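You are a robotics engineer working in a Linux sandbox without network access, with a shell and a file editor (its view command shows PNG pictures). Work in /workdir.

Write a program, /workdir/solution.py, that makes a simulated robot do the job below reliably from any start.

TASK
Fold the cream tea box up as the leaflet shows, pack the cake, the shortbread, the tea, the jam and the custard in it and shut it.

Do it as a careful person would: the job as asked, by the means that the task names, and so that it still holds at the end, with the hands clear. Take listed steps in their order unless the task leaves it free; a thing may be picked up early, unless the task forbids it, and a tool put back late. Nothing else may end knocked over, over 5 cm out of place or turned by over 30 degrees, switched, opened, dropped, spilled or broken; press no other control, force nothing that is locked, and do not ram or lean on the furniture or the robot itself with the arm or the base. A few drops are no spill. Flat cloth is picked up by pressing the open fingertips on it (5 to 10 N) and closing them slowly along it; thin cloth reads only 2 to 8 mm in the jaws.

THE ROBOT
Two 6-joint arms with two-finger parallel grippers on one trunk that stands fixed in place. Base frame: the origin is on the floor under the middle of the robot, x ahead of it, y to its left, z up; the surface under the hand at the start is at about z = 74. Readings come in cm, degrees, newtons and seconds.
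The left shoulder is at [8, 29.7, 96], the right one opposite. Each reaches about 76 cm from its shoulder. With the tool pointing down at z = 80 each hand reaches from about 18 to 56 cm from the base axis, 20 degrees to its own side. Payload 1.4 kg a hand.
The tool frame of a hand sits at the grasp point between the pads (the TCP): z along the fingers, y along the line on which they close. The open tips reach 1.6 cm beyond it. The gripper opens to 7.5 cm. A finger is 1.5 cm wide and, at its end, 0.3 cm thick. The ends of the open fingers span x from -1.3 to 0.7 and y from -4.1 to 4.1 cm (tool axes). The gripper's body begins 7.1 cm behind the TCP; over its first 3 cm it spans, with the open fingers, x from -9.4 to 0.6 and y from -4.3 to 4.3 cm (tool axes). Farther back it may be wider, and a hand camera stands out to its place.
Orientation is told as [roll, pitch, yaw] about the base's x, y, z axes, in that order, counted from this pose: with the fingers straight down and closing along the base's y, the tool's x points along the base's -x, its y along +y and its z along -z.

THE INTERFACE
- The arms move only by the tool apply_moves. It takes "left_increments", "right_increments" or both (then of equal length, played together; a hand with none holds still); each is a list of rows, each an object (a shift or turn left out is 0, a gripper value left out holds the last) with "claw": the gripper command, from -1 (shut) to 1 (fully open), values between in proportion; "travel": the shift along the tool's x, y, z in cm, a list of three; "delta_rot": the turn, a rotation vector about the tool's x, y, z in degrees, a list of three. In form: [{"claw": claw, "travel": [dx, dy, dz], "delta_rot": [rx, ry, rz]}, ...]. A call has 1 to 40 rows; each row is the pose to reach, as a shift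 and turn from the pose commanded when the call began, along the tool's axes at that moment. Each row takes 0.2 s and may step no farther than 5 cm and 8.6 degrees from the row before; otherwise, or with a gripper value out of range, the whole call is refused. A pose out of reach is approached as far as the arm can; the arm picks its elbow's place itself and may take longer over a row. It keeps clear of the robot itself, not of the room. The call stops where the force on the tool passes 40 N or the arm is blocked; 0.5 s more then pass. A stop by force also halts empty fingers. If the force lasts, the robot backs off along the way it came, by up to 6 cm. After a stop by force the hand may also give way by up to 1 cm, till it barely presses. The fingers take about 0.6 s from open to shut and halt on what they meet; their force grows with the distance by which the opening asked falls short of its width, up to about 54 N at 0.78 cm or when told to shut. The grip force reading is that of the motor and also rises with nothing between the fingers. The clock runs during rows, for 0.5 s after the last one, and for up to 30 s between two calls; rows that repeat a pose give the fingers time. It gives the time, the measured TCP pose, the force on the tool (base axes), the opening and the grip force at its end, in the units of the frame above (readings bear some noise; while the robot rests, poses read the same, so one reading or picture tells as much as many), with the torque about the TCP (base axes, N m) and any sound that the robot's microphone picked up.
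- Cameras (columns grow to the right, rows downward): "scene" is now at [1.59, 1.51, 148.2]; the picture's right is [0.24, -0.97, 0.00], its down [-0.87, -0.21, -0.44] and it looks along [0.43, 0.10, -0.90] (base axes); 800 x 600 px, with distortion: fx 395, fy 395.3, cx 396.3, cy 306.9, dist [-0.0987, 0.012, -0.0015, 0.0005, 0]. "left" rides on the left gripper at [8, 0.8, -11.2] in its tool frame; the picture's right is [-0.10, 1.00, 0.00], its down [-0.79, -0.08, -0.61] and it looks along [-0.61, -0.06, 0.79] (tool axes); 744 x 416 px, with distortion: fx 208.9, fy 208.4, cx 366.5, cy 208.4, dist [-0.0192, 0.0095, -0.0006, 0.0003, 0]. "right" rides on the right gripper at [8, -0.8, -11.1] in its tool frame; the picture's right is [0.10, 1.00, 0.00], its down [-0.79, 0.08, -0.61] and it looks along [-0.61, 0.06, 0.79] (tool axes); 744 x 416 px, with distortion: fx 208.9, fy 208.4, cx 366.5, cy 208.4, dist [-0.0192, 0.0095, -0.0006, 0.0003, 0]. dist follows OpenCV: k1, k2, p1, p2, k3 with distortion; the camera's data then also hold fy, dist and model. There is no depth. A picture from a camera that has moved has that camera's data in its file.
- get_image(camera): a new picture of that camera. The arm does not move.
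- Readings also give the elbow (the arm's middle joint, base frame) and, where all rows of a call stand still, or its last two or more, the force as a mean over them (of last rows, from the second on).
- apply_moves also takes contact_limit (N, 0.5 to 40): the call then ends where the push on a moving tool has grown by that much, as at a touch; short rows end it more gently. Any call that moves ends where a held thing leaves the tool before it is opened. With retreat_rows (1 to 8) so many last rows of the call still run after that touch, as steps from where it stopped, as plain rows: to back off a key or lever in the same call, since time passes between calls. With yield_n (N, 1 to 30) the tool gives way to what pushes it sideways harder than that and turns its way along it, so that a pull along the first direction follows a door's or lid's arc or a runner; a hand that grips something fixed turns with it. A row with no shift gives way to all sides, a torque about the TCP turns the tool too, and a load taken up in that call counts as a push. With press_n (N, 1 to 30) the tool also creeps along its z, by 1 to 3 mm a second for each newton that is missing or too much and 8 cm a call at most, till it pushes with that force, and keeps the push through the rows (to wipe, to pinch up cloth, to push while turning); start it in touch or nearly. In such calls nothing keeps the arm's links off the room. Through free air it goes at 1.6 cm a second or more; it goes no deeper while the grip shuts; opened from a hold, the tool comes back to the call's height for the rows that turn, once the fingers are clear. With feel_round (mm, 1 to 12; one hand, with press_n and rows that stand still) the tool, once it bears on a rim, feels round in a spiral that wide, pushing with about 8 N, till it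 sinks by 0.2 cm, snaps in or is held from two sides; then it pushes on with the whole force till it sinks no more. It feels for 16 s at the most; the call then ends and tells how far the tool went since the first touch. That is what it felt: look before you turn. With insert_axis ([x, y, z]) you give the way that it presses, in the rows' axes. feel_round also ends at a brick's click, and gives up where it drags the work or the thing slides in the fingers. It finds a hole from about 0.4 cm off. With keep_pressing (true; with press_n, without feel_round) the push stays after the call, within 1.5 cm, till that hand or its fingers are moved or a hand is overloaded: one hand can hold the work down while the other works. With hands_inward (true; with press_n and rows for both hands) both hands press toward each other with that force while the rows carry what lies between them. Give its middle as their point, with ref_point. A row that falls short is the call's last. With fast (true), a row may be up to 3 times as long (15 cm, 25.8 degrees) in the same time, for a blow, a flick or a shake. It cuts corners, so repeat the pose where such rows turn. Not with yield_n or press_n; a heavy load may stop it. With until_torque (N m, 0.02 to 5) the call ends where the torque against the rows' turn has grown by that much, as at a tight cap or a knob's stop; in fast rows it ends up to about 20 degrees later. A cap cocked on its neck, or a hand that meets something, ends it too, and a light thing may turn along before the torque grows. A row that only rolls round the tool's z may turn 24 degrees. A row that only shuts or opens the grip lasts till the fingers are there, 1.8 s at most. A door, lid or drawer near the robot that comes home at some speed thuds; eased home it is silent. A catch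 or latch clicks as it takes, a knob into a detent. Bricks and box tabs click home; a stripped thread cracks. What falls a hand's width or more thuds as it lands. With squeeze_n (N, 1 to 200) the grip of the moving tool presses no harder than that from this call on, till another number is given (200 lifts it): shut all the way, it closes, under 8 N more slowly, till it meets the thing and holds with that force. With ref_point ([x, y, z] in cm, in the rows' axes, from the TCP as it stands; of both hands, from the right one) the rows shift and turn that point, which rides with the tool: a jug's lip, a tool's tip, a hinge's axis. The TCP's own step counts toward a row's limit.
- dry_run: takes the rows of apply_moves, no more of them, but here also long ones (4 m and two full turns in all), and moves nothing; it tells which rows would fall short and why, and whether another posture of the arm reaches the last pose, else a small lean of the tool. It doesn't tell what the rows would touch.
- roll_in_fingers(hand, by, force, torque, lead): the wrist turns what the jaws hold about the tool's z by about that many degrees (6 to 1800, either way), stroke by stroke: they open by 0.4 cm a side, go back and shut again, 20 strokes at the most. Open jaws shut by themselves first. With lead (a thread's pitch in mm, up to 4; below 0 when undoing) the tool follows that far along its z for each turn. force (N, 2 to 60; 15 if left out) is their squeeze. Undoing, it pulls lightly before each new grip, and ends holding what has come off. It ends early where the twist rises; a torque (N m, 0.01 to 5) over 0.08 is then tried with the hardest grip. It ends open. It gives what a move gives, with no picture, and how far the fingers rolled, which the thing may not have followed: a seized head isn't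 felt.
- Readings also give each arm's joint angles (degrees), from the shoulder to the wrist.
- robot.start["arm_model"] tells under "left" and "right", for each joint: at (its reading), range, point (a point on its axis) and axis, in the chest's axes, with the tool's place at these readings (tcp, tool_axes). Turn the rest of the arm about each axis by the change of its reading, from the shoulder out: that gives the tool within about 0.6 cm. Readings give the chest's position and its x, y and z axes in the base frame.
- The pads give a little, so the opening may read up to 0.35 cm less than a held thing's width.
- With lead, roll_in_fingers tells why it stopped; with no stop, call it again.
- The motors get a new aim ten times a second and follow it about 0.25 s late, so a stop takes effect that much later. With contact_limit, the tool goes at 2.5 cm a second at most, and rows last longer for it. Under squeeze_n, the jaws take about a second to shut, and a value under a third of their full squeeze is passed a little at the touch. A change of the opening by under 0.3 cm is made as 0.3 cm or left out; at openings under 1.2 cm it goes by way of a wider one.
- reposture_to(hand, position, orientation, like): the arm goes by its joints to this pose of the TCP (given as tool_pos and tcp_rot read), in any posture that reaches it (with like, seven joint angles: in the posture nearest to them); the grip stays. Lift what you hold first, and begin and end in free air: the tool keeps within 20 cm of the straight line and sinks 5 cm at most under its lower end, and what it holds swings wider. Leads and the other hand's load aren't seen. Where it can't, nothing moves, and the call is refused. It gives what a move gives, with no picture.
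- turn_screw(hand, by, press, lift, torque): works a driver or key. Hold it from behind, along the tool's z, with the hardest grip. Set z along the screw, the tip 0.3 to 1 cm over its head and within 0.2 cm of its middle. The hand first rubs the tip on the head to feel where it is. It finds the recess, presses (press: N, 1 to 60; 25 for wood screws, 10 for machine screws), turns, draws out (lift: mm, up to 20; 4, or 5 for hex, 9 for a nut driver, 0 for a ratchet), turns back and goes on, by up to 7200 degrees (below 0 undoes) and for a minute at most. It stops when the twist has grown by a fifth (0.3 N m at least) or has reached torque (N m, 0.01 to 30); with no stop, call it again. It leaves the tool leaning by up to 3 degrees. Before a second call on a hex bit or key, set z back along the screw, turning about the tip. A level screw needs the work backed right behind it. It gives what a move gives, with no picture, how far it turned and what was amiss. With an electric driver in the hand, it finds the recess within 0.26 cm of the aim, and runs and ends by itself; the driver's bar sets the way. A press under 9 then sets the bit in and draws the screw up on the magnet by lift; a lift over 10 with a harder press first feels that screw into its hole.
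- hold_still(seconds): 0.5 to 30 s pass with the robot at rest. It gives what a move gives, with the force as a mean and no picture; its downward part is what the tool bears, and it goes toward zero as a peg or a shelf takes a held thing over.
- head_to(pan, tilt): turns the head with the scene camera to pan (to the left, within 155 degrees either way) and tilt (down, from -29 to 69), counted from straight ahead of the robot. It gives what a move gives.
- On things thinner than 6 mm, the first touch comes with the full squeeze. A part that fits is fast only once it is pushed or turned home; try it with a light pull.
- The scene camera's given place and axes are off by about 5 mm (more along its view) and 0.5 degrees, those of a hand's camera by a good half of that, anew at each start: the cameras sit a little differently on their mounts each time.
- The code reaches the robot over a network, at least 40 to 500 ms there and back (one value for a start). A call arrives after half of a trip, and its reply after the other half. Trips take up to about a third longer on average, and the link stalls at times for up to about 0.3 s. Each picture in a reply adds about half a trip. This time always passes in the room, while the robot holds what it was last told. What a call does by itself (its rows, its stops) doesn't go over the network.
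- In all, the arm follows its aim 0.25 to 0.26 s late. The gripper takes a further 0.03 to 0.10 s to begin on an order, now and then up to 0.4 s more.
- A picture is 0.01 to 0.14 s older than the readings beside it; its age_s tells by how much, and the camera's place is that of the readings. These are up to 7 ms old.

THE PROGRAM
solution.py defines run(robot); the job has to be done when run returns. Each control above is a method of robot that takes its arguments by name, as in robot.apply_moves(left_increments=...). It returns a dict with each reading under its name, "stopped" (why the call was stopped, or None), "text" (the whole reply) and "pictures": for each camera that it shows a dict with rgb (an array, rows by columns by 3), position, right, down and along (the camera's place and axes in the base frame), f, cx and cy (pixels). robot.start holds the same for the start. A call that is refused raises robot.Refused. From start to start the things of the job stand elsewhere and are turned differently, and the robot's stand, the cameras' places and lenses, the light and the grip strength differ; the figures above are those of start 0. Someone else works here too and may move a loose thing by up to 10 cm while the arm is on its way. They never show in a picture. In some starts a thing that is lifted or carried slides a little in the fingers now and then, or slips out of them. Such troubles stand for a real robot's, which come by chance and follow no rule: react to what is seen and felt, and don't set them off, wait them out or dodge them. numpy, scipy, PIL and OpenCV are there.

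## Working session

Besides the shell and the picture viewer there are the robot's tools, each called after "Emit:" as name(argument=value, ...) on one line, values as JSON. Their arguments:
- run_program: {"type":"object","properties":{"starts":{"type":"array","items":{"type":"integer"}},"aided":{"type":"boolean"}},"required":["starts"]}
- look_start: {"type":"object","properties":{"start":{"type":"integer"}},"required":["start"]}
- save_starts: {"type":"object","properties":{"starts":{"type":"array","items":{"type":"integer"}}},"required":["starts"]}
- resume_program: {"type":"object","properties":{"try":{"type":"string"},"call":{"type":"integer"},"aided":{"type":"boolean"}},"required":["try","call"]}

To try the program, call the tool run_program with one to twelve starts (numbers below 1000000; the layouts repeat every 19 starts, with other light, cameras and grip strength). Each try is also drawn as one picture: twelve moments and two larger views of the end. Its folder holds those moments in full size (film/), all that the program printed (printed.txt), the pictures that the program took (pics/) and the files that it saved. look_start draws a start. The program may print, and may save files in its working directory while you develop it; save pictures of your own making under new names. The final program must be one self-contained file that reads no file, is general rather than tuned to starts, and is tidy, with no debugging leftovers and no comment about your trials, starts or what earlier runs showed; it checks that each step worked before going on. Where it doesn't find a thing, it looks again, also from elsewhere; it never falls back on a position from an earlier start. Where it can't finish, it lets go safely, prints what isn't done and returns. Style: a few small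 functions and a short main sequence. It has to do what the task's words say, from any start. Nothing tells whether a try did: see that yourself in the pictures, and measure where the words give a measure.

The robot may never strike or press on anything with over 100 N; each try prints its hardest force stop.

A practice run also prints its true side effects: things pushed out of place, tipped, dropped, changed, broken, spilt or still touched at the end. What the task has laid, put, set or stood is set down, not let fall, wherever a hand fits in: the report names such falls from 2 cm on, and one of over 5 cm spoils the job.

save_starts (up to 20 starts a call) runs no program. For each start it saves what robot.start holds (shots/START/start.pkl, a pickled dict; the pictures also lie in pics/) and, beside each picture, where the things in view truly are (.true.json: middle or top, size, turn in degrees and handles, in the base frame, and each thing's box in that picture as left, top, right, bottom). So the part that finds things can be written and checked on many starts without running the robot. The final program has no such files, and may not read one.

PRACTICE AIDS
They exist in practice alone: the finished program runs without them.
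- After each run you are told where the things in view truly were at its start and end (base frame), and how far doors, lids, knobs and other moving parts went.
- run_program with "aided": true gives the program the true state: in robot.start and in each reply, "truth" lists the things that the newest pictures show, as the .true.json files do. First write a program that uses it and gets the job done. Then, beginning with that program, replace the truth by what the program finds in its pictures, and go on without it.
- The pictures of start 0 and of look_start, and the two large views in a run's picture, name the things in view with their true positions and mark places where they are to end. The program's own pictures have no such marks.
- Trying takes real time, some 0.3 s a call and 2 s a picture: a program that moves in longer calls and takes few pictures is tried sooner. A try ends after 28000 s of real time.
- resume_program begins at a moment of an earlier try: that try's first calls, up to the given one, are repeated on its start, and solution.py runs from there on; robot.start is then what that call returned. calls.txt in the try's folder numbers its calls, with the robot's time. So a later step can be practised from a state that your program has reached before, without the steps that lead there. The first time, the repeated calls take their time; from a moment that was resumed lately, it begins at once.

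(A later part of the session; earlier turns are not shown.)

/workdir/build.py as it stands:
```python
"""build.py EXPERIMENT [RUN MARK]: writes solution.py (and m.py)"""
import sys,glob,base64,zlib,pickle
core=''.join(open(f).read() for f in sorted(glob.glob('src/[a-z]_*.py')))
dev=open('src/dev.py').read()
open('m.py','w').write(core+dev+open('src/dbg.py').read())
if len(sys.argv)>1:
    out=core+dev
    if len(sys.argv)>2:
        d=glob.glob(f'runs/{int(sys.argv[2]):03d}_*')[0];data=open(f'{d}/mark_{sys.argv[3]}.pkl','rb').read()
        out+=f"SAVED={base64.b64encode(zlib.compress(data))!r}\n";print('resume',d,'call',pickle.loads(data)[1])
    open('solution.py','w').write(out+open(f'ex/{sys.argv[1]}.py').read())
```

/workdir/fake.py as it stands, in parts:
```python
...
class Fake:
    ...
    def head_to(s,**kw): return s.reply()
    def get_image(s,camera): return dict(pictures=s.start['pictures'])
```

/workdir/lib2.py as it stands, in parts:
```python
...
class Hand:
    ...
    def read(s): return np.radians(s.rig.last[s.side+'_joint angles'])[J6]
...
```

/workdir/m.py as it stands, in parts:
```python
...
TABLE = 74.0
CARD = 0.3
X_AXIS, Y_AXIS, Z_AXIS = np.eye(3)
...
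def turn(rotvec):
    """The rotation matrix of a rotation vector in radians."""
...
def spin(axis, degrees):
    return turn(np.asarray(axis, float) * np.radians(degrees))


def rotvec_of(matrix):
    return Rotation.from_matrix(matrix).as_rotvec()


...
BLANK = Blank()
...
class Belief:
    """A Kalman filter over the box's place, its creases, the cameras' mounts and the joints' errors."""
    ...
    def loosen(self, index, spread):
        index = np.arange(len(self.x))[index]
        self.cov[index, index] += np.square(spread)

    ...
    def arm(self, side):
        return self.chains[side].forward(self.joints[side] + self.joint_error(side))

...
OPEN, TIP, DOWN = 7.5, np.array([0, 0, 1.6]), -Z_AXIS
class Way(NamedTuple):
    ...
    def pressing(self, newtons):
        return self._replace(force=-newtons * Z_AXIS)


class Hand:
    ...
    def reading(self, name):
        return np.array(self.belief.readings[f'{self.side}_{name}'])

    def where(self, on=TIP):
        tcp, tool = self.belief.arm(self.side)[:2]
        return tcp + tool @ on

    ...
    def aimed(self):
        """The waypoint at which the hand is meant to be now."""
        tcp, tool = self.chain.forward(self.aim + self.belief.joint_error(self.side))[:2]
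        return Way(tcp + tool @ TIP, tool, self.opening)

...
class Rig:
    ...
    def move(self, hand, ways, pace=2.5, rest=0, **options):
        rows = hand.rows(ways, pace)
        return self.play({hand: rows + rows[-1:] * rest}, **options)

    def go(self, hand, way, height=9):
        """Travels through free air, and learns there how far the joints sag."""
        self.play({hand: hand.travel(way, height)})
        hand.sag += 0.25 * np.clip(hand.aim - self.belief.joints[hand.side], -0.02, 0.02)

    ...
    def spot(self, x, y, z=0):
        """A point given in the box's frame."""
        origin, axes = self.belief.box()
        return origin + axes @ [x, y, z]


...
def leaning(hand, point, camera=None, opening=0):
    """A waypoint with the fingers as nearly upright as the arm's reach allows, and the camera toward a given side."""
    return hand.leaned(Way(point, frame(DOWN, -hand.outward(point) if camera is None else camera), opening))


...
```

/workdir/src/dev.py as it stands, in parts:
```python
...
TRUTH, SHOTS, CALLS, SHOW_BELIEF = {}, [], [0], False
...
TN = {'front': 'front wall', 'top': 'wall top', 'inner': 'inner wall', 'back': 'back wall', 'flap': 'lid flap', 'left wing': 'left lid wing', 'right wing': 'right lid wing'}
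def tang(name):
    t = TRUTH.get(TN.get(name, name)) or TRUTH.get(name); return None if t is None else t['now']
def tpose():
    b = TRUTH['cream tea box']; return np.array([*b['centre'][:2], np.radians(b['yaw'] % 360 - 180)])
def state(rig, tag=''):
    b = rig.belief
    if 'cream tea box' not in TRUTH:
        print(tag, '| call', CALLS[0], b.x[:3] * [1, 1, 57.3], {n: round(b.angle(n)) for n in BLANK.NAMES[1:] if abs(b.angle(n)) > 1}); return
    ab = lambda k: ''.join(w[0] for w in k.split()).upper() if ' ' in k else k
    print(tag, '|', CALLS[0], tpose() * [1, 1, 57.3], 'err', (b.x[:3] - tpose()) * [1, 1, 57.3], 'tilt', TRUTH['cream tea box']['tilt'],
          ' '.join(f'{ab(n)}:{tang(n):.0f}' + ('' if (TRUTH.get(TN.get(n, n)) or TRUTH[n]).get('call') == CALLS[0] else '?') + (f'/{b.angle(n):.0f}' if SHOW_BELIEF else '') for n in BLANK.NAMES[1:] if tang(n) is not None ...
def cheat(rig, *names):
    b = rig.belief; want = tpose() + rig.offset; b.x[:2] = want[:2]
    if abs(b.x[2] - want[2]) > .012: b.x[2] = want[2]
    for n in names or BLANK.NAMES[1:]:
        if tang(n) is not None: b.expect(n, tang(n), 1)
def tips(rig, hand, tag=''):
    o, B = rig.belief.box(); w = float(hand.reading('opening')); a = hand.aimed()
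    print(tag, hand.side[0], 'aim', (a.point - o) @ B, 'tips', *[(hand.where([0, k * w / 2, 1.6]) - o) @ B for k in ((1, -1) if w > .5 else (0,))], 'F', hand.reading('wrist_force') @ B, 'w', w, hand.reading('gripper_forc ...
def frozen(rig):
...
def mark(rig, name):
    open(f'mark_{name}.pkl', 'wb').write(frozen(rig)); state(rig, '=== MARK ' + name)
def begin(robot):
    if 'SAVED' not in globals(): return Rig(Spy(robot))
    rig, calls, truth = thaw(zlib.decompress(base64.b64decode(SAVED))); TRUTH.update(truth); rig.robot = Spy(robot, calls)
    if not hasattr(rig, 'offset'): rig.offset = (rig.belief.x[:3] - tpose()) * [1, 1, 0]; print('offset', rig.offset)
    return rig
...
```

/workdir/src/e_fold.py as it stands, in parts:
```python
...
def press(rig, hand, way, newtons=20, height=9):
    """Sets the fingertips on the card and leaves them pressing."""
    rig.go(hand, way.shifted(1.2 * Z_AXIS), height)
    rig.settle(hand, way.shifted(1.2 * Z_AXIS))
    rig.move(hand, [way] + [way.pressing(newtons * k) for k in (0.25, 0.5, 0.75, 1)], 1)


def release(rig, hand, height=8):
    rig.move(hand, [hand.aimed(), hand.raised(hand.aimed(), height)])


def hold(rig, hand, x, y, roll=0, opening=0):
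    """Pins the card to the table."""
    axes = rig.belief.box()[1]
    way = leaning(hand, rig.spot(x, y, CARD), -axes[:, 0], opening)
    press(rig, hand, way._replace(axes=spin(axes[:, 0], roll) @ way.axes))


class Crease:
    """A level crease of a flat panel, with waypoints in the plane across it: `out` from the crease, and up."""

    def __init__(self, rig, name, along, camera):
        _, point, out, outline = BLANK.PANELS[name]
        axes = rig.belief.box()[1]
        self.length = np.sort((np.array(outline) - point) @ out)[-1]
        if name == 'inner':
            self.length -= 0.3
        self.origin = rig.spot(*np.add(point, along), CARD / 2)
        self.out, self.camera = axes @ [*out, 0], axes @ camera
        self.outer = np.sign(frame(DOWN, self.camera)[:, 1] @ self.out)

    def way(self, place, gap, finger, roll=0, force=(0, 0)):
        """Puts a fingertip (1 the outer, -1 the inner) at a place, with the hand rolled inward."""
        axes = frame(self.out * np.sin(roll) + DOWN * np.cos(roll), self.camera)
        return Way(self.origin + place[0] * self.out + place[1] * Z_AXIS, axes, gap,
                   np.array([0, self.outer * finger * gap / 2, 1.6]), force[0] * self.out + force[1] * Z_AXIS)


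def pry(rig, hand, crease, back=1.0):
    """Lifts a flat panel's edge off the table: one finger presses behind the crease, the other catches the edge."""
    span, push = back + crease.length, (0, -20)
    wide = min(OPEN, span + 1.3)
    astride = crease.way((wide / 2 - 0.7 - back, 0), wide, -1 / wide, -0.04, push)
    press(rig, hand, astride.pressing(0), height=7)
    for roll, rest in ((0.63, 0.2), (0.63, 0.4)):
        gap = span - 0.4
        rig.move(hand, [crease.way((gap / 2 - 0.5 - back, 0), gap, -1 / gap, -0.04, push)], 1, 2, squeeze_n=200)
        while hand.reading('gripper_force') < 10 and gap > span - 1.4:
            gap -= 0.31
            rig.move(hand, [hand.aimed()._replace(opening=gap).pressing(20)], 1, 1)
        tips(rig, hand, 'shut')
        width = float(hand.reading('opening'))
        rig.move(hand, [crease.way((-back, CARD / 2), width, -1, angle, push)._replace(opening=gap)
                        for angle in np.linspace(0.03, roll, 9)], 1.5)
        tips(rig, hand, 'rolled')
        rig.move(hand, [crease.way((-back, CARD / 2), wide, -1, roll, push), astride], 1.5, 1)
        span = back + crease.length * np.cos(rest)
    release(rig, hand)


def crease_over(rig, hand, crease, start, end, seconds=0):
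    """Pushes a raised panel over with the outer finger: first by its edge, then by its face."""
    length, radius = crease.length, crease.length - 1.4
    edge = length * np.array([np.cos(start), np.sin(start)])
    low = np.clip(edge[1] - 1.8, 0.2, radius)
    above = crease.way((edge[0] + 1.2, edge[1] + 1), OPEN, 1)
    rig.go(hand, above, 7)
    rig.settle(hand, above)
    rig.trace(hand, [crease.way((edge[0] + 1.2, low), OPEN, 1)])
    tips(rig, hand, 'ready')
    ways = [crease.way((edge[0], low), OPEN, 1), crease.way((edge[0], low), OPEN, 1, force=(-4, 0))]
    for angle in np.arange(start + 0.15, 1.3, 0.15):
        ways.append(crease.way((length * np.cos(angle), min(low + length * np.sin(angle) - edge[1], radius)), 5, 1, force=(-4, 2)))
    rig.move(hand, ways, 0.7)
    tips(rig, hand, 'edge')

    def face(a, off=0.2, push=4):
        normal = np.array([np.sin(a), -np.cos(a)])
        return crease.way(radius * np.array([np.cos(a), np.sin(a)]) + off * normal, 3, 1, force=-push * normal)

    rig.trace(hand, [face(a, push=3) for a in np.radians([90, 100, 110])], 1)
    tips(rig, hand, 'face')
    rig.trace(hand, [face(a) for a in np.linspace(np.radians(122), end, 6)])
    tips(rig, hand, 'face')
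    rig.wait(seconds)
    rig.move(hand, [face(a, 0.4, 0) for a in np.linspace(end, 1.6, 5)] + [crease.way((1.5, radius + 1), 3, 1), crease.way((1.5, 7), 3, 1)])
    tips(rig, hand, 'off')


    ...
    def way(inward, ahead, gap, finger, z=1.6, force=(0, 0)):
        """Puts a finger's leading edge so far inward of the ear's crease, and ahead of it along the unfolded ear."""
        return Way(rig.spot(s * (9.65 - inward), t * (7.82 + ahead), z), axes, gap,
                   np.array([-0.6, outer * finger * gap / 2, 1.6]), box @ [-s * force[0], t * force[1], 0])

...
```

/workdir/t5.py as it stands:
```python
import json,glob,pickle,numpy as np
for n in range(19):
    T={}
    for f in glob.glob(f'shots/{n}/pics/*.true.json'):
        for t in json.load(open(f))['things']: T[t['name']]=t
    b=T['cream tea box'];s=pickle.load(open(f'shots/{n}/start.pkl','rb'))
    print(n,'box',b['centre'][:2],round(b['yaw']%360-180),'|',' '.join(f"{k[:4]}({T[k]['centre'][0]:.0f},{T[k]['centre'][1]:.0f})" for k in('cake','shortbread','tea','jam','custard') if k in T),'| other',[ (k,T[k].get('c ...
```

View /workdir/runs/047_start9/film.png

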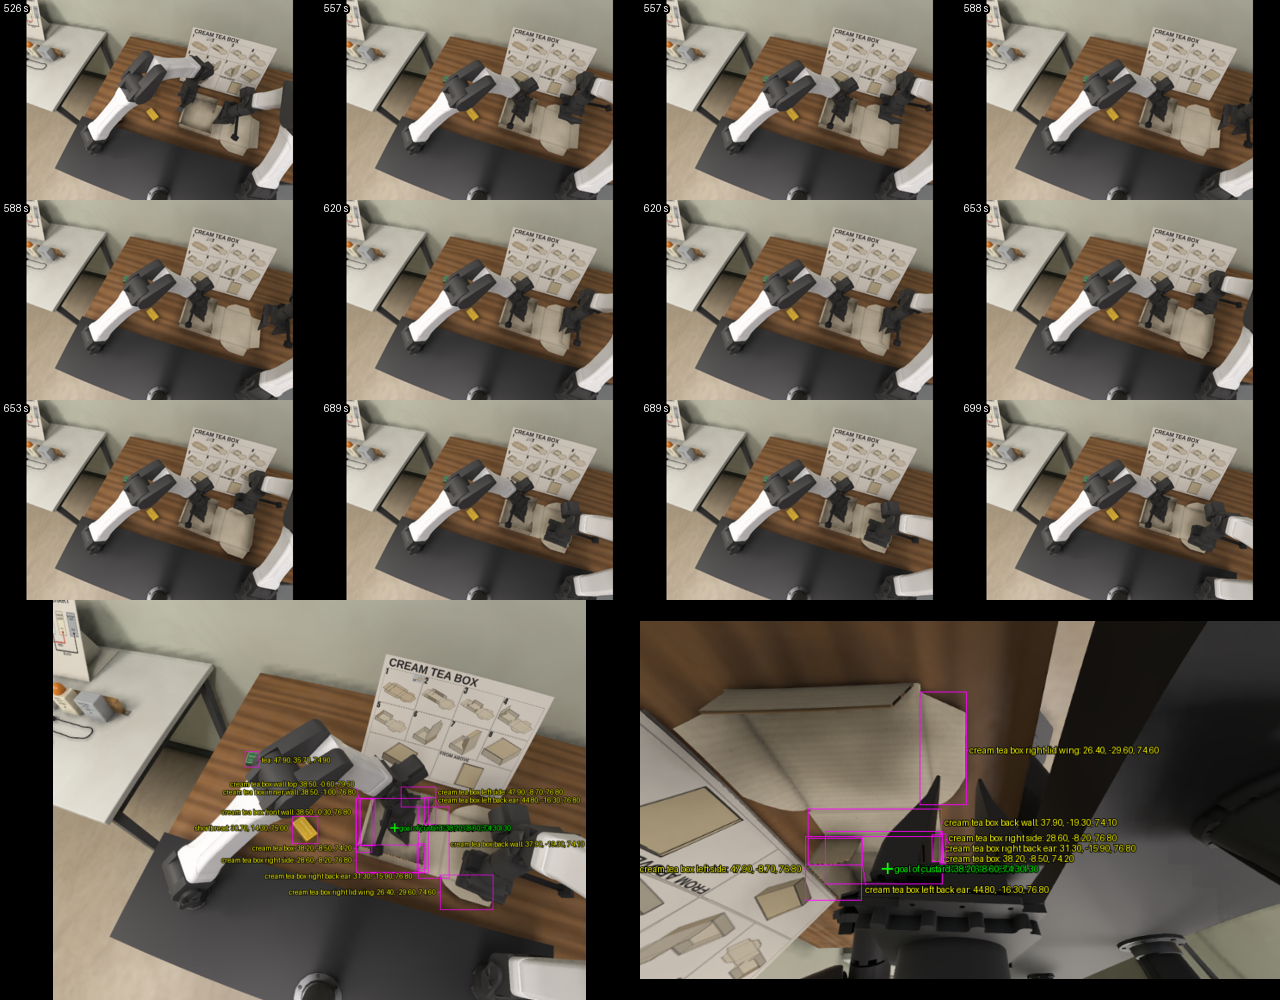

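```bash
cd /workdir && grep -l -i drag ex/*.py; grep -h -A22 "^def drag\|^def shift\|^def slide" ex/*.py | head -50; cat t6.py | head -70
```

```text
ex/e3.py
"""t6.py EXP RUN MARK: run an experiment on the kinematic stand-in"""
from fake import *
from col import clearance,walls
import m,sys,glob,os
d=glob.glob(f'runs/{int(sys.argv[2]):03d}_*')[0];n=int(d.split('start')[-1])
s=pickle.load(open(f'shots/{n}/start.pkl','rb'));f=Fake(s);data=open(f'{d}/mark_{sys.argv[3]}.pkl','rb').read()
r=thaw(data)[0]
for h in(r.left,r.right): f.q[h.side]=r.belief.joints[h.side];f.cmd[h.side]=h.sent
m.SAVED=base64.b64encode(zlib.compress(data));Rig.picture=m._picture;Belief.fit=lambda s,c:1;m.state=lambda *a:0;m.FAKE=True
worst=[(99,'')];RIG=[]
def hook(f):
    rig=RIG[0];q={h.side:f.q[h.side]-h.torque/h.STIFFNESS for h in(rig.left,rig.right)};worst[0]=min(worst[0],clearance(f.ch,q,f.w))
def tips(rig,hand=None,tag=''):
    mg=np.degrees(np.minimum(hand.aim-hand.chain.low,hand.chain.high-hand.aim)) if isinstance(hand,Hand) else np.zeros(1)
    print(f'{tag:10s} clear',worst[0],'margin',round(mg.min()),'j',mg.argmin()+1,[walls(rig.belief,h.side,h.aim,h.opening) for h in(rig.left,rig.right)] if len(sys.argv)>4 else '');worst[0]=(99,'')
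f.hook=hook;m.tips=tips;m.mark=lambda rig,n:tips(rig,None,n);b=m.begin
def begin(robot): RIG.append(b(robot));return RIG[0]
m.begin=begin;m.tang=lambda n:15. if RIG[0].belief.angle(n)<1 and n in m.__dict__.get('PRIED',[]) else RIG[0].belief.angle(n)
exec(open(f'ex/{sys.argv[1]}.py').read(),m.__dict__)
t=time.time();m.run(f);print('robot s',f.t,'cpu',time.time()-t)
```

```bash
cd /workdir && cat ex/e3.py; cat col.py | head -40; python3 t5.py
```

```text
def relook(rig, hand):
    cam = rig.picture(hand.side); rig.belief.loosen(Belief.POSE, [.5, .5, .02])
    for n in BLANK.NAMES[1:]:
        if tang(n) is not None: rig.belief.expect(n, tang(n), 1)
    print('fit', rig.belief.fit([cam]), end=' '); state(rig)

def run(robot):
    rig = begin(robot); L, R = rig.left, rig.right
    w = Way(rig.spot(0, -3, CARD), frame(DOWN, rig.belief.box()[1] @ -Y_AXIS), OPEN)
    press(rig, R, w, 16); tips(rig, R, 'press')
    d = np.array([-3., 0, 0]); F = -16 * Z_AXIS + 7 * unit(d)
    rig.move(R, [w._replace(force=F), w.shifted(d)._replace(force=F)], 1); tips(rig, R, 'dragged')
    release(rig, R); rig.belief.x[0] -= 3; rig.belief.loosen(Belief.POSE, [1, 1, .03]); relook(rig, R)
    rig.go(R, Way(rig.spot(5, -12, 8), w.axes, OPEN)); hold(rig, L, -2.5, 12.5, -X_AXIS, -25); tips(rig, L, 'hold')
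    for name in ('left side', 'right side'):
        c = Crease(rig, name, (0, -4.5), -Y_AXIS)
        pry(rig, R, c); tips(rig, R, 'pried')
        crease_over(rig, R, c, np.radians(max(10, tang(name))), np.radians(170))
        relook(rig, R)
    mark(rig, 'sides')
"""distances between the arms' parts (development only)"""
from m import *
def gjk(A,B):
    v=A.mean(0)-B.mean(0);S=np.zeros((0,3))
    from scipy.optimize import nnls
    for _ in range(25):
        w=A[(A@v).argmin()]-B[(B@v).argmax()]
        if len(S) and v@v-v@w<1e-3*(v@v)+1e-6: break
        S=np.vstack([S,w]);l=nnls(np.vstack([S.T,1e3*np.ones(len(S))]),np.r_[0,0,0,1e3])[0];v=l@S;S=S[l>0]
        if v@v<1e-6: return 0.
    return np.sqrt(v@v)
def parts(chain,q,opening=7.5):
    t,R,P,A=chain.forward(q);H=[p@R.T+t for p in hand_shape(opening)]
    j5=P[4]-A[4]*((P[4]-t)@A[4]-(np.array([-4.4,0,-16.6])@R.T)@A[4])
    return dict(f1=H[0],r1=H[1],f2=H[2],r2=H[3],body=H[4],neck=H[5],cam=H[6],wrist=np.array([j5,P[3]]),j5=np.array([P[4],j5]),j4=np.array([P[3]-3*A[3],P[3]+3*A[3]]),fore=np.array([P[2],P[3]]))
RAD=dict(f1=.3,r1=.6,f2=.3,r2=.6,body=.8,neck=.8,cam=0,wrist=3.5,j5=5.2,j4=4.2,fore=4.2)
BEAM=block((-7,13.3),(-42,42),(81,87.5))
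def clearance(chains,q,w):
    a,b=(parts(chains[k],q[k],w[k]) for k in('left','right'));best=(99,'')
    for i in a:
        for j in b:
            if np.linalg.norm(a[i].mean(0)-b[j].mean(0))<26: best=min(best,(round(gjk(a[i],b[j])-RAD[i]-RAD[j],1),f'L.{i}-R.{j}'))
    for k in chains:
        p=parts(chains[k],q[k],7.5)
        for i in('r1','r2','body','f1','f2'):
            if p[i][:,0].min()<20: best=min(best,(round(gjk(p[i],BEAM)-2.2,1),f'{k}.{i}-beam'))
        z=min(p[i][:,2].min() for i in('cam','body'))-TABLE
        if z<3: best=min(best,(round(z,1),f'{k}-table'))
    return best
def walls(belief,side,q,w,skip=()):
    rots,sh=belief.placed()[:2];p=parts(belief.chains[side],q+belief.joint_error(side),w);best=(99,'')
    for k,(n,v) in enumerate(BLANK.PANELS.items()):
        o=np.c_[np.array(v[3]),np.zeros(len(v[3]))]@rots[k].T+sh[k]
        if o[:,2].max()<TABLE+1 or n in skip: continue
        for i in('f1','f2','r1','r2','body','cam'): best=min(best,(round(gjk(p[i],o)-.15,1),f'{side}.{i}-{n}'))
    return best
0 box [34.6, -9.9] 27 | cake(31,30) shor(33,18) tea(41,28) jam(34,39) cust(21,15) | other [] [30. 26. 95.] [27.  2. 95.]
1 box [33.1, -22.9] -3 | cake(52,-2) shor(37,24) tea(22,8) jam(32,8) cust(42,1) | other [] [32.  9. 95.] [ 29. -16. 100.]
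2 box [42.8, -23.3] -8 | cake(35,21) shor(27,10) tea(55,6) jam(44,3) cust(27,-1) | other [] [ 26.   9. 102.] [ 35. -17.  95.]
3 box [38.4, -22.6] 19 | cake(43,6) shor(47,23) tea(32,3) jam(26,11) cust(58,-11) | other [] [31. 11. 95.] [ 33. -21.  95.]
4 box [32.5, -9.1] -33 | cake(25,30) shor(47,20) tea(26,16) jam(38,18) cust(43,36) | other [] [ 28.  28. 101.] [27. -4. 95.]
5 box [45.4, -21.0] -48 | cake(55,7) shor(32,4) tea(40,20) jam(49,20) cust(70,7) | other [] [29. 17. 98.] [ 31. -12.  95.]
6 box [41.8, -16.9] -5 | cake(59,16) shor(54,6) tea(47,19) jam(38,13) cust(51,12) | other [] [35. 18. 95.] [ 30. -14.  98.]
7 box [48.2, -12.0] -4 | cake(52,27) shor(62,10) tea(34,15) jam(43,13) cust(32,23) | other [] [ 28.  18. 100.] [ 32. -10.  95.]
8 box [34.8, -15.5] 5 | cake(54,5) shor(43,30) tea(55,31) jam(40,22) cust(35,14) | other [] [35. 28. 97.] [ 26.  -6. 101.]
9 box [39.3, -10.7] -3 | cake(24,32) shor(31,14) tea(48,36) jam(53,17) cust(44,19) | other [] [35. 28. 95.] [27. -5. 95.]
10 box [44.5, -21.6] 7 | cake(54,15) shor(63,8) tea(48,7) jam(37,3) cust(38,12) | other [] [ 27.  45. 100.] [ 35. -18.  95.]
11 box [40.7, -27.3] -16 | cake(35,7) shor(57,3) tea(31,-3) jam(40,17) cust(49,2) | other [] [29. 43. 99.] [ 31. -24.  99.]
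12 box [35.7, -11.5] 6 | cake(28,20) shor(48,17) tea(39,19) jam(27,11) cust(57,2) | other [] [34. 21. 95.] [ 28. -43.  98.]
13 box [41.0, -4.9] 31 | cake(55,13) shor(64,21) tea(34,24) jam(47,28) cust(49,36) | other [] [32. 23. 95.] [27. -1. 95.]
14 box [31.5, -12.4] -5 | cake(49,10) shor(47,31) tea(26,16) jam(36,19) cust(32,31) | other [] [ 28.  18. 101.] [26. -7. 99.]
15 box [36.2, -4.6] -17 | cake(42,21) shor(23,20) tea(53,18) jam(60,24) cust(37,30) | other [] [33. 33. 95.] [27. -6. 95.]
16 box [28.1, -14.9] -6 | cake(55,18) shor(38,11) tea(22,13) jam(34,18) cust(32,30) | other [] [32. 24. 98.] [32. -8. 95.]
17 box [45.8, -20.6] -22 | cake(56,10) shor(46,27) tea(26,2) jam(27,14) cust(36,16) | other [] [29. 16. 98.] [ 32. -10.  98.]
18 box [45.8, -19.4] 6 | cake(56,14) shor(35,22) tea(48,10) jam(47,28) cust(36,12) | other [] [33. 21. 95.] [ 27.  -4. 100.]
```

```bash
cd /workdir && python3 - <<'EOF'
s=open('src/e_fold.py').read()
s=s.replace('''class Crease:''','''def drag(rig, hand, goal):
    """Slides the box to a place and turn (x, y, radians), with both open fingertips pressed on its floor."""
    belief = rig.belief
    start = belief.x[Belief.POSE].copy()
    grip = leaning(hand, rig.spot(0, -1, CARD), -belief.box()[1][:, 1], OPEN)
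    press(rig, hand, grip, 16)
    point, tool = hand.where(), belief.arm(hand.side)[1]
    aim, centre = start, np.r_[start[:2], TABLE]
    for _ in range(2):
        step = goal - belief.x[Belief.POSE]
        if np.abs(step * [1, 1, 20]).max() < 0.5:
            break
        force = 16 * DOWN + 7 * np.r_[step[:2], 0] / np.linalg.norm(step * [1, 1, 10])
        ways = []
        for pose in np.linspace(aim, aim + step, 5):
            swing = turn(Z_AXIS * (pose[2] - start[2]))
            ways.append(grip._replace(point=np.r_[pose[:2], TABLE] + swing @ (grip.point - centre),
                                      axes=swing @ grip.axes, force=force))
        rig.move(hand, ways, 1.2)
        turned = rotvec_of(belief.arm(hand.side)[1] @ tool.T)[2]
        belief.x[Belief.POSE] = *(hand.where() + turn(Z_AXIS * turned) @ (centre - point))[:2], start[2] + turned
        aim = aim + step
    rig.move(hand, [hand.aimed()._replace(point=hand.where()).pressing(10)])
    release(rig, hand, 9)
    belief.loosen(Belief.POSE, [0.5, 0.5, 0.03])


class Crease:''')
old=s[s.index('def pry('):s.index('def crease_over')]
new='''def pry(rig, hand, crease, back=1.0, roll=0.8):
    """Lifts a flat panel's edge off the table: one finger presses behind the crease, the other catches the edge."""
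    span, push = back + crease.length, (0, -20)
    wide = min(OPEN, span + 1.3)
    astride = crease.way((wide / 2 - 0.7 - back, 0), wide, -1 / wide, -0.05, push)
    press(rig, hand, astride.pressing(0), height=7)
    for tilt in (-0.05, -0.08, -0.03, -0.1, -0.06):
        gap = span - 0.4
        rig.move(hand, [crease.way((gap / 2 - 0.5 - back, 0), gap, -1 / gap, tilt, push)], 1, 2, squeeze_n=200)
        while hand.reading('gripper_force') < 10 and gap > span - 1.8:
            gap -= 0.31
            rig.move(hand, [hand.aimed()._replace(opening=gap).pressing(20)], 1, 1)
        tips(rig, hand, 'shut')
        width = float(hand.reading('opening'))
        for part in np.array_split(np.linspace(0.03, roll, 9), 3):
            rig.move(hand, [crease.way((-back, CARD / 2), width - 0.4 * angle ** 2, -1, angle, push)._replace(opening=gap - 0.5 * angle ** 2)
                            for angle in part], 1.5)
            tips(rig, hand, 'rolled')
        held = hand.reading('gripper_force') > 2
        rig.move(hand, [crease.way((-back, CARD / 2), wide, -1, roll, push), astride], 1.5, 1)
        if held:
            break
    release(rig, hand)


'''
s=s.replace(old,new)
open('src/e_fold.py','w').write(s)
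EOF
cat > ex/e11.py <<'EOF'
def run(robot):
    rig = begin(robot); L, R = rig.left, rig.right
    cheat(rig)
    release(rig, L, 9); rig.go(L, leaning(L, rig.spot(0, 36, 14), -X_AXIS), 10)
    rig.robot.head_to(pan=-25., tilt=64.)
    drag(rig, R, np.array([38.6, 2, 0])); state(rig, 'dragged'); cheat(rig)
    rig.go(R, leaning(R, rig.spot(4, -23, 8), -Y_AXIS, OPEN), 9)
    hold(rig, L, -1.5, -6.5, -20); tips(rig, L, 'hold'); cheat(rig)
    mark(rig, 'shifted')
    for name in ('left wing', 'right wing'):
        pry(rig, R, Crease(rig, name, (0, -22.3), -Y_AXIS)); cheat(rig); state(rig, name)
        crease_over(rig, R, Crease(rig, name, (0, -22.3), -Y_AXIS), np.radians(max(25, tang(name))), np.radians(150), 1); cheat(rig)
    mark(rig, 'wings')
EOF
grep -n "def \|class " fake.py; cat > pr.sh <<'EOF'
#!/bin/bash
d=$(ls -d runs/0* runs/[1-9]* 2>/dev/null | tail -1); [ -n "$1" ] && d=$(ls -d runs/$(printf %03d $1)_*)
sed 's/ tilt 0//; s/  */ /g; s/\[ /[/g; s/ \]/]/g' $d/printed.txt | cut -c1-260
EOF
python3 - <<'EOF'
s=open('/workdir/src/dev.py').read()
old=s[s.index("def state("):s.index("def cheat(")]
new='''LAST = {}
def state(rig, tag='', full=True):
    b = rig.belief
    if 'cream tea box' not in TRUTH:
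        print(tag, '| call', CALLS[0], b.x[:3] * [1, 1, 57.3], {n: round(b.angle(n)) for n in BLANK.NAMES[1:] if abs(b.angle(n)) > 1}); return
    ab = lambda k: ''.join(w[0] for w in k.split()).upper() if ' ' in k else k
    box = TRUTH['cream tea box']; out = []
    if full or np.abs((tpose() - LAST.get('pose', 0)) * [1, 1, 10]).max() > .15:
        out += [str(tpose() * [1, 1, 57.3]), 'err', str((b.x[:3] - tpose()) * [1, 1, 57.3])]; LAST['pose'] = tpose()
    if box['tilt'] or box['centre'][2] > 74.35: out += [f"TILT {box['tilt']} z {box['centre'][2]}"]
    for n in BLANK.NAMES[1:]:
        if tang(n) is None: continue
        if (full and (abs(tang(n)) > 1 or abs(b.angle(n)) > 1)) or abs(tang(n) - LAST.get(n, 0)) > 1.5:
            out += [f'{ab(n)}:{tang(n):.0f}' + ('' if (TRUTH.get(TN.get(n, n)) or TRUTH[n]).get('call') == CALLS[0] else '?') + (f'/{b.angle(n):.0f}' if SHOW_BELIEF else '')]; LAST[n] = tang(n)
    print(tag, '|', CALLS[0], *out)
'''
s=s.replace(old,new).replace("hand.reading('gripper_force'), end=' '); state(rig)","hand.reading('gripper_force'), end=' '); state(rig, '', False)")
open('/workdir/src/dev.py','w').write(s)
EOF
python3 build.py e11 47 flap
```

```text
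3:class Fake:
4:    class Refused(Exception): pass
5:    def __init__(s,start):
8:    def reply(s):
14:    def apply_moves(s,**kw):
25:    def reposture_to(s,hand,position,orientation):
27:    def hold_still(s,seconds): s.t+=seconds;return s.reply()
28:    def head_to(s,**kw): return s.reply()
29:    def get_image(s,camera): return dict(pictures=s.start['pictures'])
resume runs/047_start9 call 260
```

Emit:
resume_program(try="047_start9", call=260, aided=true)

```text
start 9: the program ran to its end; ended at 810 s after 128 calls; force stops 0; side effects: none; picture: runs/048_start9/film.png
truly, at the start (base frame, cm): cream tea box middle [39.3, -10.7, 74.1], turned 177.0 degrees; cake middle [24.3, 31.7, 75.2], turned 40.0 degrees; cream tea box inside top [39.3, -10.8, 74.3], turned 177.0 degrees; shortbread middle [30.7, 14.3, 75.0], turned -126.0 degrees; tea middle [47.9, 35.7, 74.9], turned -82.0 degrees; jam middle [53.3, 17.2, 75.0], turned -121.0 degrees; custard middle [43.6, 19.3, 75.2], turned 138.0 degrees; cream tea box right front ear middle [27.6, 0.7, 74.1], turned to -0.0 degrees (shut 90.0, open 0.0); cream tea box right side middle [27.0, -10.0, 74.1], turned to 0.0 degrees (shut 90.0, open 0.0); cream tea box front wall middle [39.9, 0.1, 74.1], turned to -0.0 degrees (shut 90.0, open 0.0); cream tea box wall top middle [40.1, 3.1, 74.1], turned to -0.0 degrees (shut 90.0, open 0.0); cream tea box right back ear middle [26.4, -20.7, 74.1], turned to 0.0 degrees (shut 90.0, open 0.0); cream tea box inner wall middle [40.2, 6.1, 74.1], turned to -0.0 degrees (shut 90.0, open 0.0); cream tea box back wall middle [38.7, -21.5, 74.1], turned to -0.0 degrees (shut 90.0, open 0.0); cream tea box left front ear middle [52.2, -0.6, 74.1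], turned to -0.0 degrees (shut 90.0, open 0.0); cream tea box left side middle [51.6, -11.4, 74.1], turned to 0.0 degrees (shut 90.0, open 0.0)
truly, at the end (base frame, cm): cream tea box middle [38.3, 1.4, 74.2], turned 175.0 degrees; cake middle [24.3, 31.7, 75.2], turned 40.0 degrees; cream tea box inside top [38.2, 1.2, 74.3], turned 175.0 degrees; shortbread middle [30.7, 14.3, 75.0], turned -126.0 degrees; tea middle [47.9, 35.7, 74.9], turned -82.0 degrees; jam middle [53.3, 17.2, 75.0], turned -121.0 degrees; custard middle [43.6, 19.3, 75.2], turned 138.0 degrees; cream tea box back wall middle [37.4, -9.4, 74.2], turned to 0.0 degrees (shut 90.0, open 0.0); cream tea box right back ear middle [30.9, -5.6, 76.8], turned to 94.3 degrees (shut 90.0, open 0.0); cream tea box left back ear middle [44.4, -6.8, 76.8], turned to 92.0 degrees (shut 90.0, open 0.0); cream tea box right lid wing middle [25.3, -19.1, 74.2], turned to -0.0 degrees (shut 90.0, open 0.0); cream tea box right side middle [28.6, 2.2, 76.8], turned to 89.2 degrees (shut 90.0, open 0.0); cream tea box left side middle [47.9, 0.6, 76.8], turned to 89.2 degrees (shut 90.0, open 0.0); cream tea box lid flap middle [36.0, -26.8, 76.3], turned to 103.4 degrees (shut 90.0, open 0.0); cream tea box lid middle [36.6, -19.7, 74.2], turned to -0.0 degrees (shut 90.0, open 0.0); cream tea box inner wall middle [38.9, 8.8, 76.8], turned to 89.2 degrees (shut 90.0, open 0.0)
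truly, parts that move: cream tea box right front ear turns from 90 (shut) to 0 (open) degrees: -0 at the start, -0 to -0 on the way, -0 at the end; cream tea box right side turns from 90 (shut) to 0 (open) degrees: 0 at the start, 0 to 89.3 on the way, 89.2 at the end; cream tea box front wall turns from 90 (shut) to 0 (open) degrees: -0 at the start, -0 to 89.5 on the way, 89.5 at the end; cream tea box wall top turns from 90 (shut) to 0 (open) degrees: -0 at the start, -0 to 90.2 on the way, 90.1 at the end; cream tea box right back ear turns from 90 (shut) to 0 (open) degrees: 0 at the start, 0 to 94.4 on the way, 94.3 at the end; cream tea box inner wall turns from 90 (shut) to 0 (open) degrees: -0 at the start, -0 to 89.2 on the way, 89.2 at the end; cream tea box back wall turns from 90 (shut) to 0 (open) degrees: -0 at the start, -0 to 0.9 on the way, 0 at the end; cream tea box left front ear turns from 90 (shut) to 0 (open) degrees: -0 at the start, -0 to -0 on the way, -0 at the end
 far as the arm can: row 1 (row 1: the arm would meet the robot's body; short by 0.5 cm and 6.0 degrees)"]
shut r aim [-11.7 -21.5   0.8] tips [-12.9 -21.2   0.6] [ -9.5 -21.1   0.1] F [ 1.   1.5 11.4] w 3.5 0.0  | 358 [37.5  1.2 -7. ] err [-0.4  0.1 -5. ]
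rolled r aim [ -9.9 -22.3   0.7] tips [-12.6 -21.2   1. ] [ -9.3 -21.2   0.1] F [-2.8  2.3 17.7] w 3.45 0.1  | 359
rolled r aim [ -9.7 -22.3   1.1] tips [-12.1 -21.2   1.9] [ -9.2 -21.2   0.1] F [-3.   1.8 15.4] w 3.43 0.1  | 360
rolled r aim [ -9.3 -22.3   1.5] tips [-11.4 -21.1   2.6] [ -9.2 -21.2   0.1] F [-4.1  2.4 15.2] w 3.4 0.1  | 361
   !! 362 ["right hand out of reach, approached as far as the arm can: row 12 (row 12: the arm would meet the robot's body; short by 1.3 cm and 4.0 degrees)", "stopped in row 12 (right hand): the arm was blocked (hand on the robot's body); the commanded pose is now the measured one"]
   !! 363 ["right hand out of reach, approached as far as the arm can: row 1 (row 1: the arm would meet the robot's body; short by 0.5 cm and 5.0 degrees)"]
shut r aim [-12.  -21.1   0.9] tips [-13.  -21.    0.7] [ -9.6 -20.8   0.1] F [ 0.8 -1.2 11.3] w 3.47 0.1  | 368 [37.9  1.3 -6. ] err [-0.8 -0.  -6. ]
rolled r aim [ -9.9 -22.3   0.7] tips [-12.7 -20.8   1. ] [ -9.4 -20.9   0.1] F [-4.5  3.9 16. ] w 3.4 0.1  | 369
rolled r aim [ -9.7 -22.3   1.1] tips [-12.2 -20.9   1.9] [ -9.3 -21.    0.1] F [-4.1  3.1 13. ] w 3.4 0.0  | 370
rolled r aim [ -9.3 -22.3   1.5] tips [-11.6 -20.9   2.6] [ -9.3 -21.    0.1] F [-5.6  3.5 13.7] w 3.38 0.1  | 371
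   !! 372 ["stopped in row 11 (right hand): the arm was blocked (hand on the robot's body); the commanded pose is now the measured one"]
right wing | 373 [38.3  1.4 -5. ] err [0.6 0.8 0. ] front:90 top:90? inner:89 flap:103? LS:89 LFE:90? LBE:92 RS:89 RFE:90? RBE:94
ready r aim [-10.7 -22.3   0.3] tips [-15.  -22.8   0.3] [ -7.7 -22.8   0.2] F [1.1 0.3 1.8] w 7.29 0.1  | 379
edge r aim [ -8.4 -22.3   2.6] tips [ -9.  -21.3   2.8] [ -4.  -21.3   3.2] F [-2.8  0.1 -0.1] w 4.97 0.0  | 380
face r aim [ -6.8 -22.3   3.1] tips [ -8.4 -22.3   3. ] [ -5.4 -22.3   2.9] F [-3.4 -2.3  1.2] w 2.99 0.1  | 383
face r aim [ -5.1 -22.3   1.9] tips [ -6.9 -22.4   1.6] [ -3.9 -22.4   1.6] F [-3.4 -0.5  1.3] w 2.99 0.1  | 386
off r aim [ -9.2 -22.3   7.1] tips [-11.1 -22.5   7.5] [ -8.1 -22.5   7.4] F [ 0.6 -0.1 -2.6] w 2.99 0.1  | 388
=== MARK wings | 388 [38.3  1.4 -5. ] err [0.6 0.8 0. ] front:90? top:90? inner:89 flap:103 LS:89 LFE:90? LBE:92 RS:89 RFE:90? RBE:94
```

```bash
cd /workdir && ./pr.sh | head -30
```

```text
dragged | 271 [38.3 -0.5 0.] err [0.2 2.7 -0.5] front:90 top:90 inner:89 flap:104? LS:89 LFE:90? LBE:94 RS:89 RFE:90? RBE:94
hold l aim [-1.5 -6.5 0.3] tips [-1.6 -6.2 -0.6] F [-0.3 2.8 20.4] w 0.0 38.9 | 278
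=== MARK shifted | 278 [38.3 -0.5 0.] err [0.6 0.8 -0.5] front:90 top:90? inner:89 flap:103 LS:89 LFE:90? LBE:94 RS:89 RFE:90? RBE:94
shut r aim [10.7 -22.3 0.1] tips [8.5 -22.1 -0.2] [13.9 -22. -0.4] F [6.4 2. 17.] w 5.41 15.6 | 281
rolled r aim [10.8 -22.3 0.9] tips [8.5 -22. -0.1] [13.6 -22. 1.1] F [2.8 0.7 15.1] w 5.31 10.3 | 282
rolled r aim [10.5 -22.3 1.6] tips [8.3 -22.1 -0.2] [12.6 -22. 2.3] F [1.5 1. 13.7] w 5.04 0.2 | 283
rolled r aim [10. -22.3 2.1] tips [8. -22.2 -0.3] [11.2 -22.2 3.] F [-1.2 0.1 16.9] w 4.62 0.0 | 284
shut r aim [10.7 -22.3 0.1] tips [9.2 -22.2 -0.2] [13.8 -22.2 -0.5] F [-1.8 -0.1 17.2] w 4.65 10.6 | 288
rolled r aim [10.5 -22.3 0.8] tips [8.9 -22.1 -0.1] [13.3 -22. 1.] F [3.7 0.5 15.6] w 4.53 5.4 | 289
rolled r aim [10.2 -22.3 1.4] tips [8.8 -22.1 -0.2] [12.6 -22.1 2.1] F [4.2 -1.1 10.2] w 4.42 0.0 | 290
 !! 291 ['stopped in row 3 (right hand): the held thing left the tool; the commanded pose is now the measured one']
rolled r aim [10.7 -22.1 1.7] tips [9.4 -22.1 0.2] [12.1 -22.2 3.3] F [1. 0.8 -1.1] w 4.12 0.1 | 291
shut r aim [10.7 -22.3 0.1] tips [9.2 -22.1 -0.1] [12.9 -22. -0.2] F [2.1 -0.1 17.3] w 3.73 9.5 | 298
rolled r aim [10. -22.3 0.7] tips [8.9 -22. -0.2] [12.5 -22. 0.7] F [3.8 0.8 14.9] w 3.68 7.1 | 299
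rolled r aim [9.8 -22.3 1.2] tips [8.6 -22.1 -0.3] [11.7 -22.1 1.5] F [4.4 -0.5 12.4] w 3.54 8.9 | 300
 !! 301 ['stopped in row 3 (right hand): the arm was blocked; the commanded pose is now the measured one']
rolled r aim [10.2 -22.1 1.6] tips [9.1 -22.1 0.4] [11.3 -22.1 2.8] F [0.7 -1. 1.4] w 3.29 4.0 | 301 [38.2 -0.5 -1.] err [0.7 0.8 0.5]
left wing | 303 [38.2 -0.5 -1.] err [0.6 0.8 0.5] front:90 top:90 inner:89 flap:103 LS:89 LFE:90? LBE:94 RS:89 RFE:90? RBE:94
ready r aim [10.7 -22.3 0.3] tips [7. -22.2 0.3] [14.5 -22.3 0.3] F [1.2 0.1 1.3] w 7.5 0.1 | 307
edge r aim [8.4 -22.3 2.6] tips [4.3 -22.8 2.4] [9.2 -22.8 2.1] F [6. 2.3 -1.5] w 4.99 0.0 | 308 [37.2 -0.1 -7.] err [1.6 0.4 6.5]
face r aim [6.8 -22.3 3.1] tips [4.9 -22.4 3.1] [7.9 -22.3 3.1] F [5.1 0.3 -1.3] w 2.94 0.0 | 311 [36.9 0.2 -9.] err [1.9 0.1 8.5]
face r aim [5.1 -22.3 1.9] tips [3.9 -22.5 2.] [6.8 -22.5 2.] F [3.7 0.2 2.] w 2.97 0.8 | 314 [36.5 0.5 -12.] err [2.3 -0.2 11.5]
off r aim [9.2 -22.3 7.1] tips [9.4 -22. 8.] [12.3 -22. 8.2] F [-0.8 0.5 -1.4] w 2.94 0.0 | 316
 !! 317 ["right hand out of reach, approached as far as the arm can: row 9 (row 9: the arm would meet the robot's body; short by 2.5 cm and 2.0 degrees)"]
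 !! 318 ["right hand out of reach, approached as far as the arm can: row 1 (row 1: the arm would meet the robot's body; short by 1.2 cm and 1.0 degrees)"]
 !! 319 ["right hand out of reach, approached as far as the arm can: row 1 (row 1: the arm would meet the robot's body; short by 1.4 cm and 0.0 degrees)"]
 !! 320 ["right hand out of reach, approached as far as the arm can: row 1 (row 1: the arm would meet the robot's body; short by 1.3 cm and 0.0 degrees)"]
 !! 321 ["right hand out of reach, approached as far as the arm can: row 1 (row 1: the arm would meet the robot's body; short by 1.2 cm and 0.0 degrees)"]
 !! 322 ["right hand out of reach, approached as far as the arm can: row 1 (row 1: the arm would meet the robot's body; short by 1.3 cm and 0.0 degrees)"]
 !! 323 ["right hand out of reach, approached as far as the arm can: row 1 (row 1: the arm would meet the robot's body; short by 1.5 cm and 0.0 degrees)"]
```

```bash
cd /workdir && python3 - <<'EOF'
s=open('src/e_fold.py').read()
old=s[s.index('def pry('):s.index('def crease_over')]
new='''def pry(rig, hand, crease, start=0, end=1.05):
    """Bends a flat panel up: one finger presses behind the crease, the other catches the edge, and the hand rolls."""
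    length = crease.length
    back, bite = min(2, 6.7 - length * np.cos(start)), min(0.9, length * np.sin(start) + 0.25)

    def stance(angle):
        span = np.array([length * np.cos(angle) + back, length * np.sin(angle)])
        return np.sqrt(span @ span - bite ** 2), np.arctan2(span[1], span[0]) - np.arcsin(bite / np.hypot(*span))

    def planted(gap, roll, at=-back):
        way = crease.way((at, CARD / 2), gap, -1, roll, (0, -20))
        return way._replace(point=way.point + way.axes @ (way.on * [0, -0.7, 0]), on=way.on * [1, 0.3, 1]) if roll < 0 else way

    span, tilt = stance(start)
    astride = planted(OPEN, tilt, -back - 0.1)
    press(rig, hand, astride.pressing(0), height=7)
    for gap in span - np.array([0.4, 0.71, 1.02]):
        rig.move(hand, [planted(gap, tilt)], 1, 2, squeeze_n=200)
        if hand.reading('gripper_force') > 10:
            break
    tips(rig, hand, 'shut')
    width = float(hand.reading('opening'))
    stances = [stance(angle) for angle in np.linspace(start + 0.08, end, 10)]
    rig.move(hand, [planted(width + wide - span, roll)._replace(opening=gap + wide - span) for wide, roll in stances], 1.5)
    tips(rig, hand, 'rolled', 1)
    rig.move(hand, [planted(OPEN, stances[-1][1]), astride], 1.5, 1)
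    release(rig, hand)


'''
s=s.replace(old,new)
s=s.replace("def hold(rig, hand, x, y, roll=0, opening=0):","def hold(rig, hand, x, y, roll=0, opening=0, newtons=20):").replace("way._replace(axes=spin(axes[:, 0], roll) @ way.axes))","way._replace(axes=spin(axes[:, 0], roll) @ way.axes), newtons)")
open('src/e_fold.py','w').write(s)
s=open('src/dev.py').read()
s=s.replace("def tips(rig, hand, tag=''):\n","def peek(rig, *names):\n    for n in names: rig.robot.get_image(camera=n)\ndef tips(rig, hand, tag='', look=0):\n    if look: peek(rig, hand.side)\n")
open('src/dev.py','w').write(s)
s=open('t6.py').read()
s=s.replace("def tips(rig,hand=None,tag=''):","def tips(rig,hand=None,tag='',look=0):")
open('t6.py','w').write(s)
EOF
cat > ex/e11.py <<'EOF'
def run(robot):
    rig = begin(robot); L, R = rig.left, rig.right
    for name in ('left wing', 'right wing'):
        for k in range(3):
            a = tang(name) or 0
            if a > 24: break
            pry(rig, R, Crease(rig, name, (0, -24), -Y_AXIS), np.radians(a)); peek(rig, 'right'); cheat(rig); state(rig, name)
        release(rig, L, 3); hold(rig, L, -1.5, -9.3, -22, newtons=28); tips(rig, L, 'hold')
        crease_over(rig, R, Crease(rig, name, (0, -24.5), -Y_AXIS), np.radians(max(25, tang(name))), np.radians(150), 1); peek(rig, 'right'); cheat(rig); state(rig, name)
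    mark(rig, 'wings')
EOF
python3 t6.py e11 48 shifted w | sed 's/np.float64//g' | awk 'NR>12' | head -30; python3 build.py e11 48 shifted
```

```text
shut       clear ((-0.5), 'L.f2-R.j5') margin 27 j 4 [((1.0), 'left.f2-left back ear'), ((3.1), 'right.f1-flap')]
rolled     clear ((-0.5), 'L.r2-R.j5') margin 43 j 6 [((1.0), 'left.f2-left back ear'), ((3.0), 'right.f1-flap')]
rolled     clear ((-0.9), 'L.r2-R.j5') margin 43 j 6 [((1.0), 'left.f2-left back ear'), ((3.0), 'right.f1-flap')]
rolled     clear ((-1.0), 'L.r2-R.j5') margin 39 j 3 [((1.0), 'left.f2-left back ear'), ((3.0), 'right.body-flap')]
shut       clear ((-0.5), 'L.f2-R.j5') margin 31 j 4 [((1.0), 'left.f2-left back ear'), ((3.0), 'right.f1-flap')]
rolled     clear ((-0.5), 'L.r2-R.j5') margin 43 j 6 [((1.0), 'left.f2-left back ear'), ((3.0), 'right.f1-flap')]
rolled     clear ((-0.9), 'L.r2-R.j5') margin 43 j 6 [((1.0), 'left.f2-left back ear'), ((3.0), 'right.f1-flap')]
rolled     clear ((-1.0), 'L.r2-R.j5') margin 39 j 3 [((1.0), 'left.f2-left back ear'), ((3.0), 'right.body-flap')]
resume runs/048_start9 call 278Traceback (most recent call last):
  File "/workdir/t6.py", line 20, in <module>
    t=time.time();m.run(f);print('robot s',f.t,'cpu',time.time()-t)
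                  ~~~~~^^^
  File "<string>", line 7, in run
NameError: name 'peek' is not defined
```

```bash
cd /workdir && python3 t6.py e11 48 shifted w | sed 's/np.float64//g; s/[()]//g' | awk '!/rolled/ || NR<3' | head -24; cat fake.py | sed -n 14,24p
```

```text
shut       clear -1.1, 'L.r2-R.body' margin 36 j 4 [1.0, 'left.f2-left back ear', 3.0, 'right.f1-flap']
rolled     clear -1.1, 'L.f2-R.body' margin 40 j 3 [1.0, 'left.f2-left back ear', 3.0, 'right.f1-flap']
shut       clear -0.7, 'L.r2-R.j5' margin 36 j 4 [1.0, 'left.f2-left back ear', 3.0, 'right.f1-flap']
shut       clear -0.7, 'L.r2-R.j5' margin 36 j 4 [1.0, 'left.f2-left back ear', 3.0, 'right.f1-flap']
hold       clear -0.7, 'L.f2-R.r1' margin 60 j 4 [0.5, 'left.f1-left back ear', 4.6, 'right.f1-flap']
ready      clear 3.8, 'L.body-R.body' margin 38 j 4 [0.5, 'left.f1-left back ear', 2.5, 'right.f1-flap']
edge       clear 3.5, 'L.body-R.body' margin 39 j 4 [0.5, 'left.f1-left back ear', 2.5, 'right.f1-flap']
face       clear 3.7, 'L.body-R.r1' margin 40 j 4 [0.5, 'left.f1-left back ear', 2.5, 'right.f1-flap']
face       clear 3.5, 'L.body-R.r1' margin 43 j 6 [0.5, 'left.f1-left back ear', 2.5, 'right.f1-flap']
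off        clear 3.6, 'L.body-R.r1' margin 29 j 4 [0.5, 'left.f1-left back ear', 3.6, 'right.f1-flap']
shut       clear 2.8, 'L.body-R.r2' margin 34 j 3 [0.5, 'left.f1-left back ear', 3.0, 'right.f2-flap']
shut       clear 2.0, 'L.body-R.body' margin 34 j 3 [0.5, 'left.f1-left back ear', 3.0, 'right.f2-flap']
shut       clear 2.0, 'L.body-R.body' margin 34 j 3 [0.5, 'left.f1-left back ear', 3.0, 'right.f2-flap']
hold       clear -1.0, 'left-table' margin 60 j 4 [0.5, 'left.f1-left back ear', 4.6, 'right.f2-flap']
ready      clear 3.6, 'L.body-R.r2' margin 34 j 3 [0.5, 'left.f1-left back ear', 2.5, 'right.f2-flap']
edge       clear 3.4, 'L.body-R.r2' margin 40 j 3 [0.5, 'left.f1-left back ear', 2.5, 'right.f2-flap']
face       clear 3.9, 'L.body-R.body' margin 44 j 3 [0.5, 'left.f1-left back ear', 2.5, 'right.f2-flap']
face       clear 3.6, 'L.body-R.body' margin 48 j 3 [0.5, 'left.f1-left back ear', 2.5, 'right.f1-flap']
off        clear 4.0, 'L.body-R.body' margin 42 j 3 [0.5, 'left.f1-left back ear', 3.6, 'right.f2-flap']
wings      clear 99, '' margin 0 j 1 [0.5, 'left.f1-left back ear', 3.6, 'right.f2-flap']
robot s 156.59999999999985 cpu 5.272358417510986
    def apply_moves(s,**kw):
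        base=dict(s.cmd);rows={k:kw[k+'_increments'] for k in s.ch if k+'_increments' in kw};n=len(list(rows.values())[0]);assert n<=40
        for i in range(n):
            for k in rows:
                w=rows[k][i];p=base[k][0]+base[k][1]@w['travel'];R=base[k][1]@turn(np.radians(w['delta_rot']))
                assert np.linalg.norm(p-s.cmd[k][0])<5 and np.degrees(np.linalg.norm(rotvec_of(R.T@s.cmd[k][1])))<8.6
                s.cmd[k]=p,R;s.q[k],e=s.ch[k].inverse(p,R,s.q[k],0);s.w[k]=(w['claw']+1)*3.75
                if e>.1: print('  fake: miss',k,e,p)
            s.t+=.2
            if s.hook: s.hook(s)
        s.t+=.7;return s.reply()
```

```bash
cd /workdir && sed -i 's/hold(rig, L, -1.5, -9.3, -22/hold(rig, L, -1.6, -9.5, -12/' ex/e11.py && python3 t6.py e11 48 shifted w | sed 's/np.float64//g; s/[()]//g' | awk '/face|hold/' | head -24; python3 build.py e11 48 shifted
```

```text
hold       clear -1.0, 'L.r2-R.body' margin 45 j 4 [0.6, 'left.f1-left back ear', 4.6, 'right.f1-flap']
face       clear 1.1, 'L.j5-R.body' margin 40 j 4 [0.6, 'left.f1-left back ear', 2.5, 'right.f1-flap']
face       clear 1.3, 'L.j5-R.body' margin 43 j 6 [0.6, 'left.f1-left back ear', 2.5, 'right.f1-flap']
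hold       clear -0.8, 'L.j5-R.j5' margin 45 j 4 [0.6, 'left.f1-left back ear', 4.6, 'right.f2-flap']
face       clear 2.1, 'L.body-R.r2' margin 44 j 3 [0.6, 'left.f1-left back ear', 2.5, 'right.f2-flap']
face       clear 1.7, 'L.j5-R.j5' margin 48 j 3 [0.6, 'left.f1-left back ear', 2.5, 'right.f1-flap']
resume runs/048_start9 call 278
```

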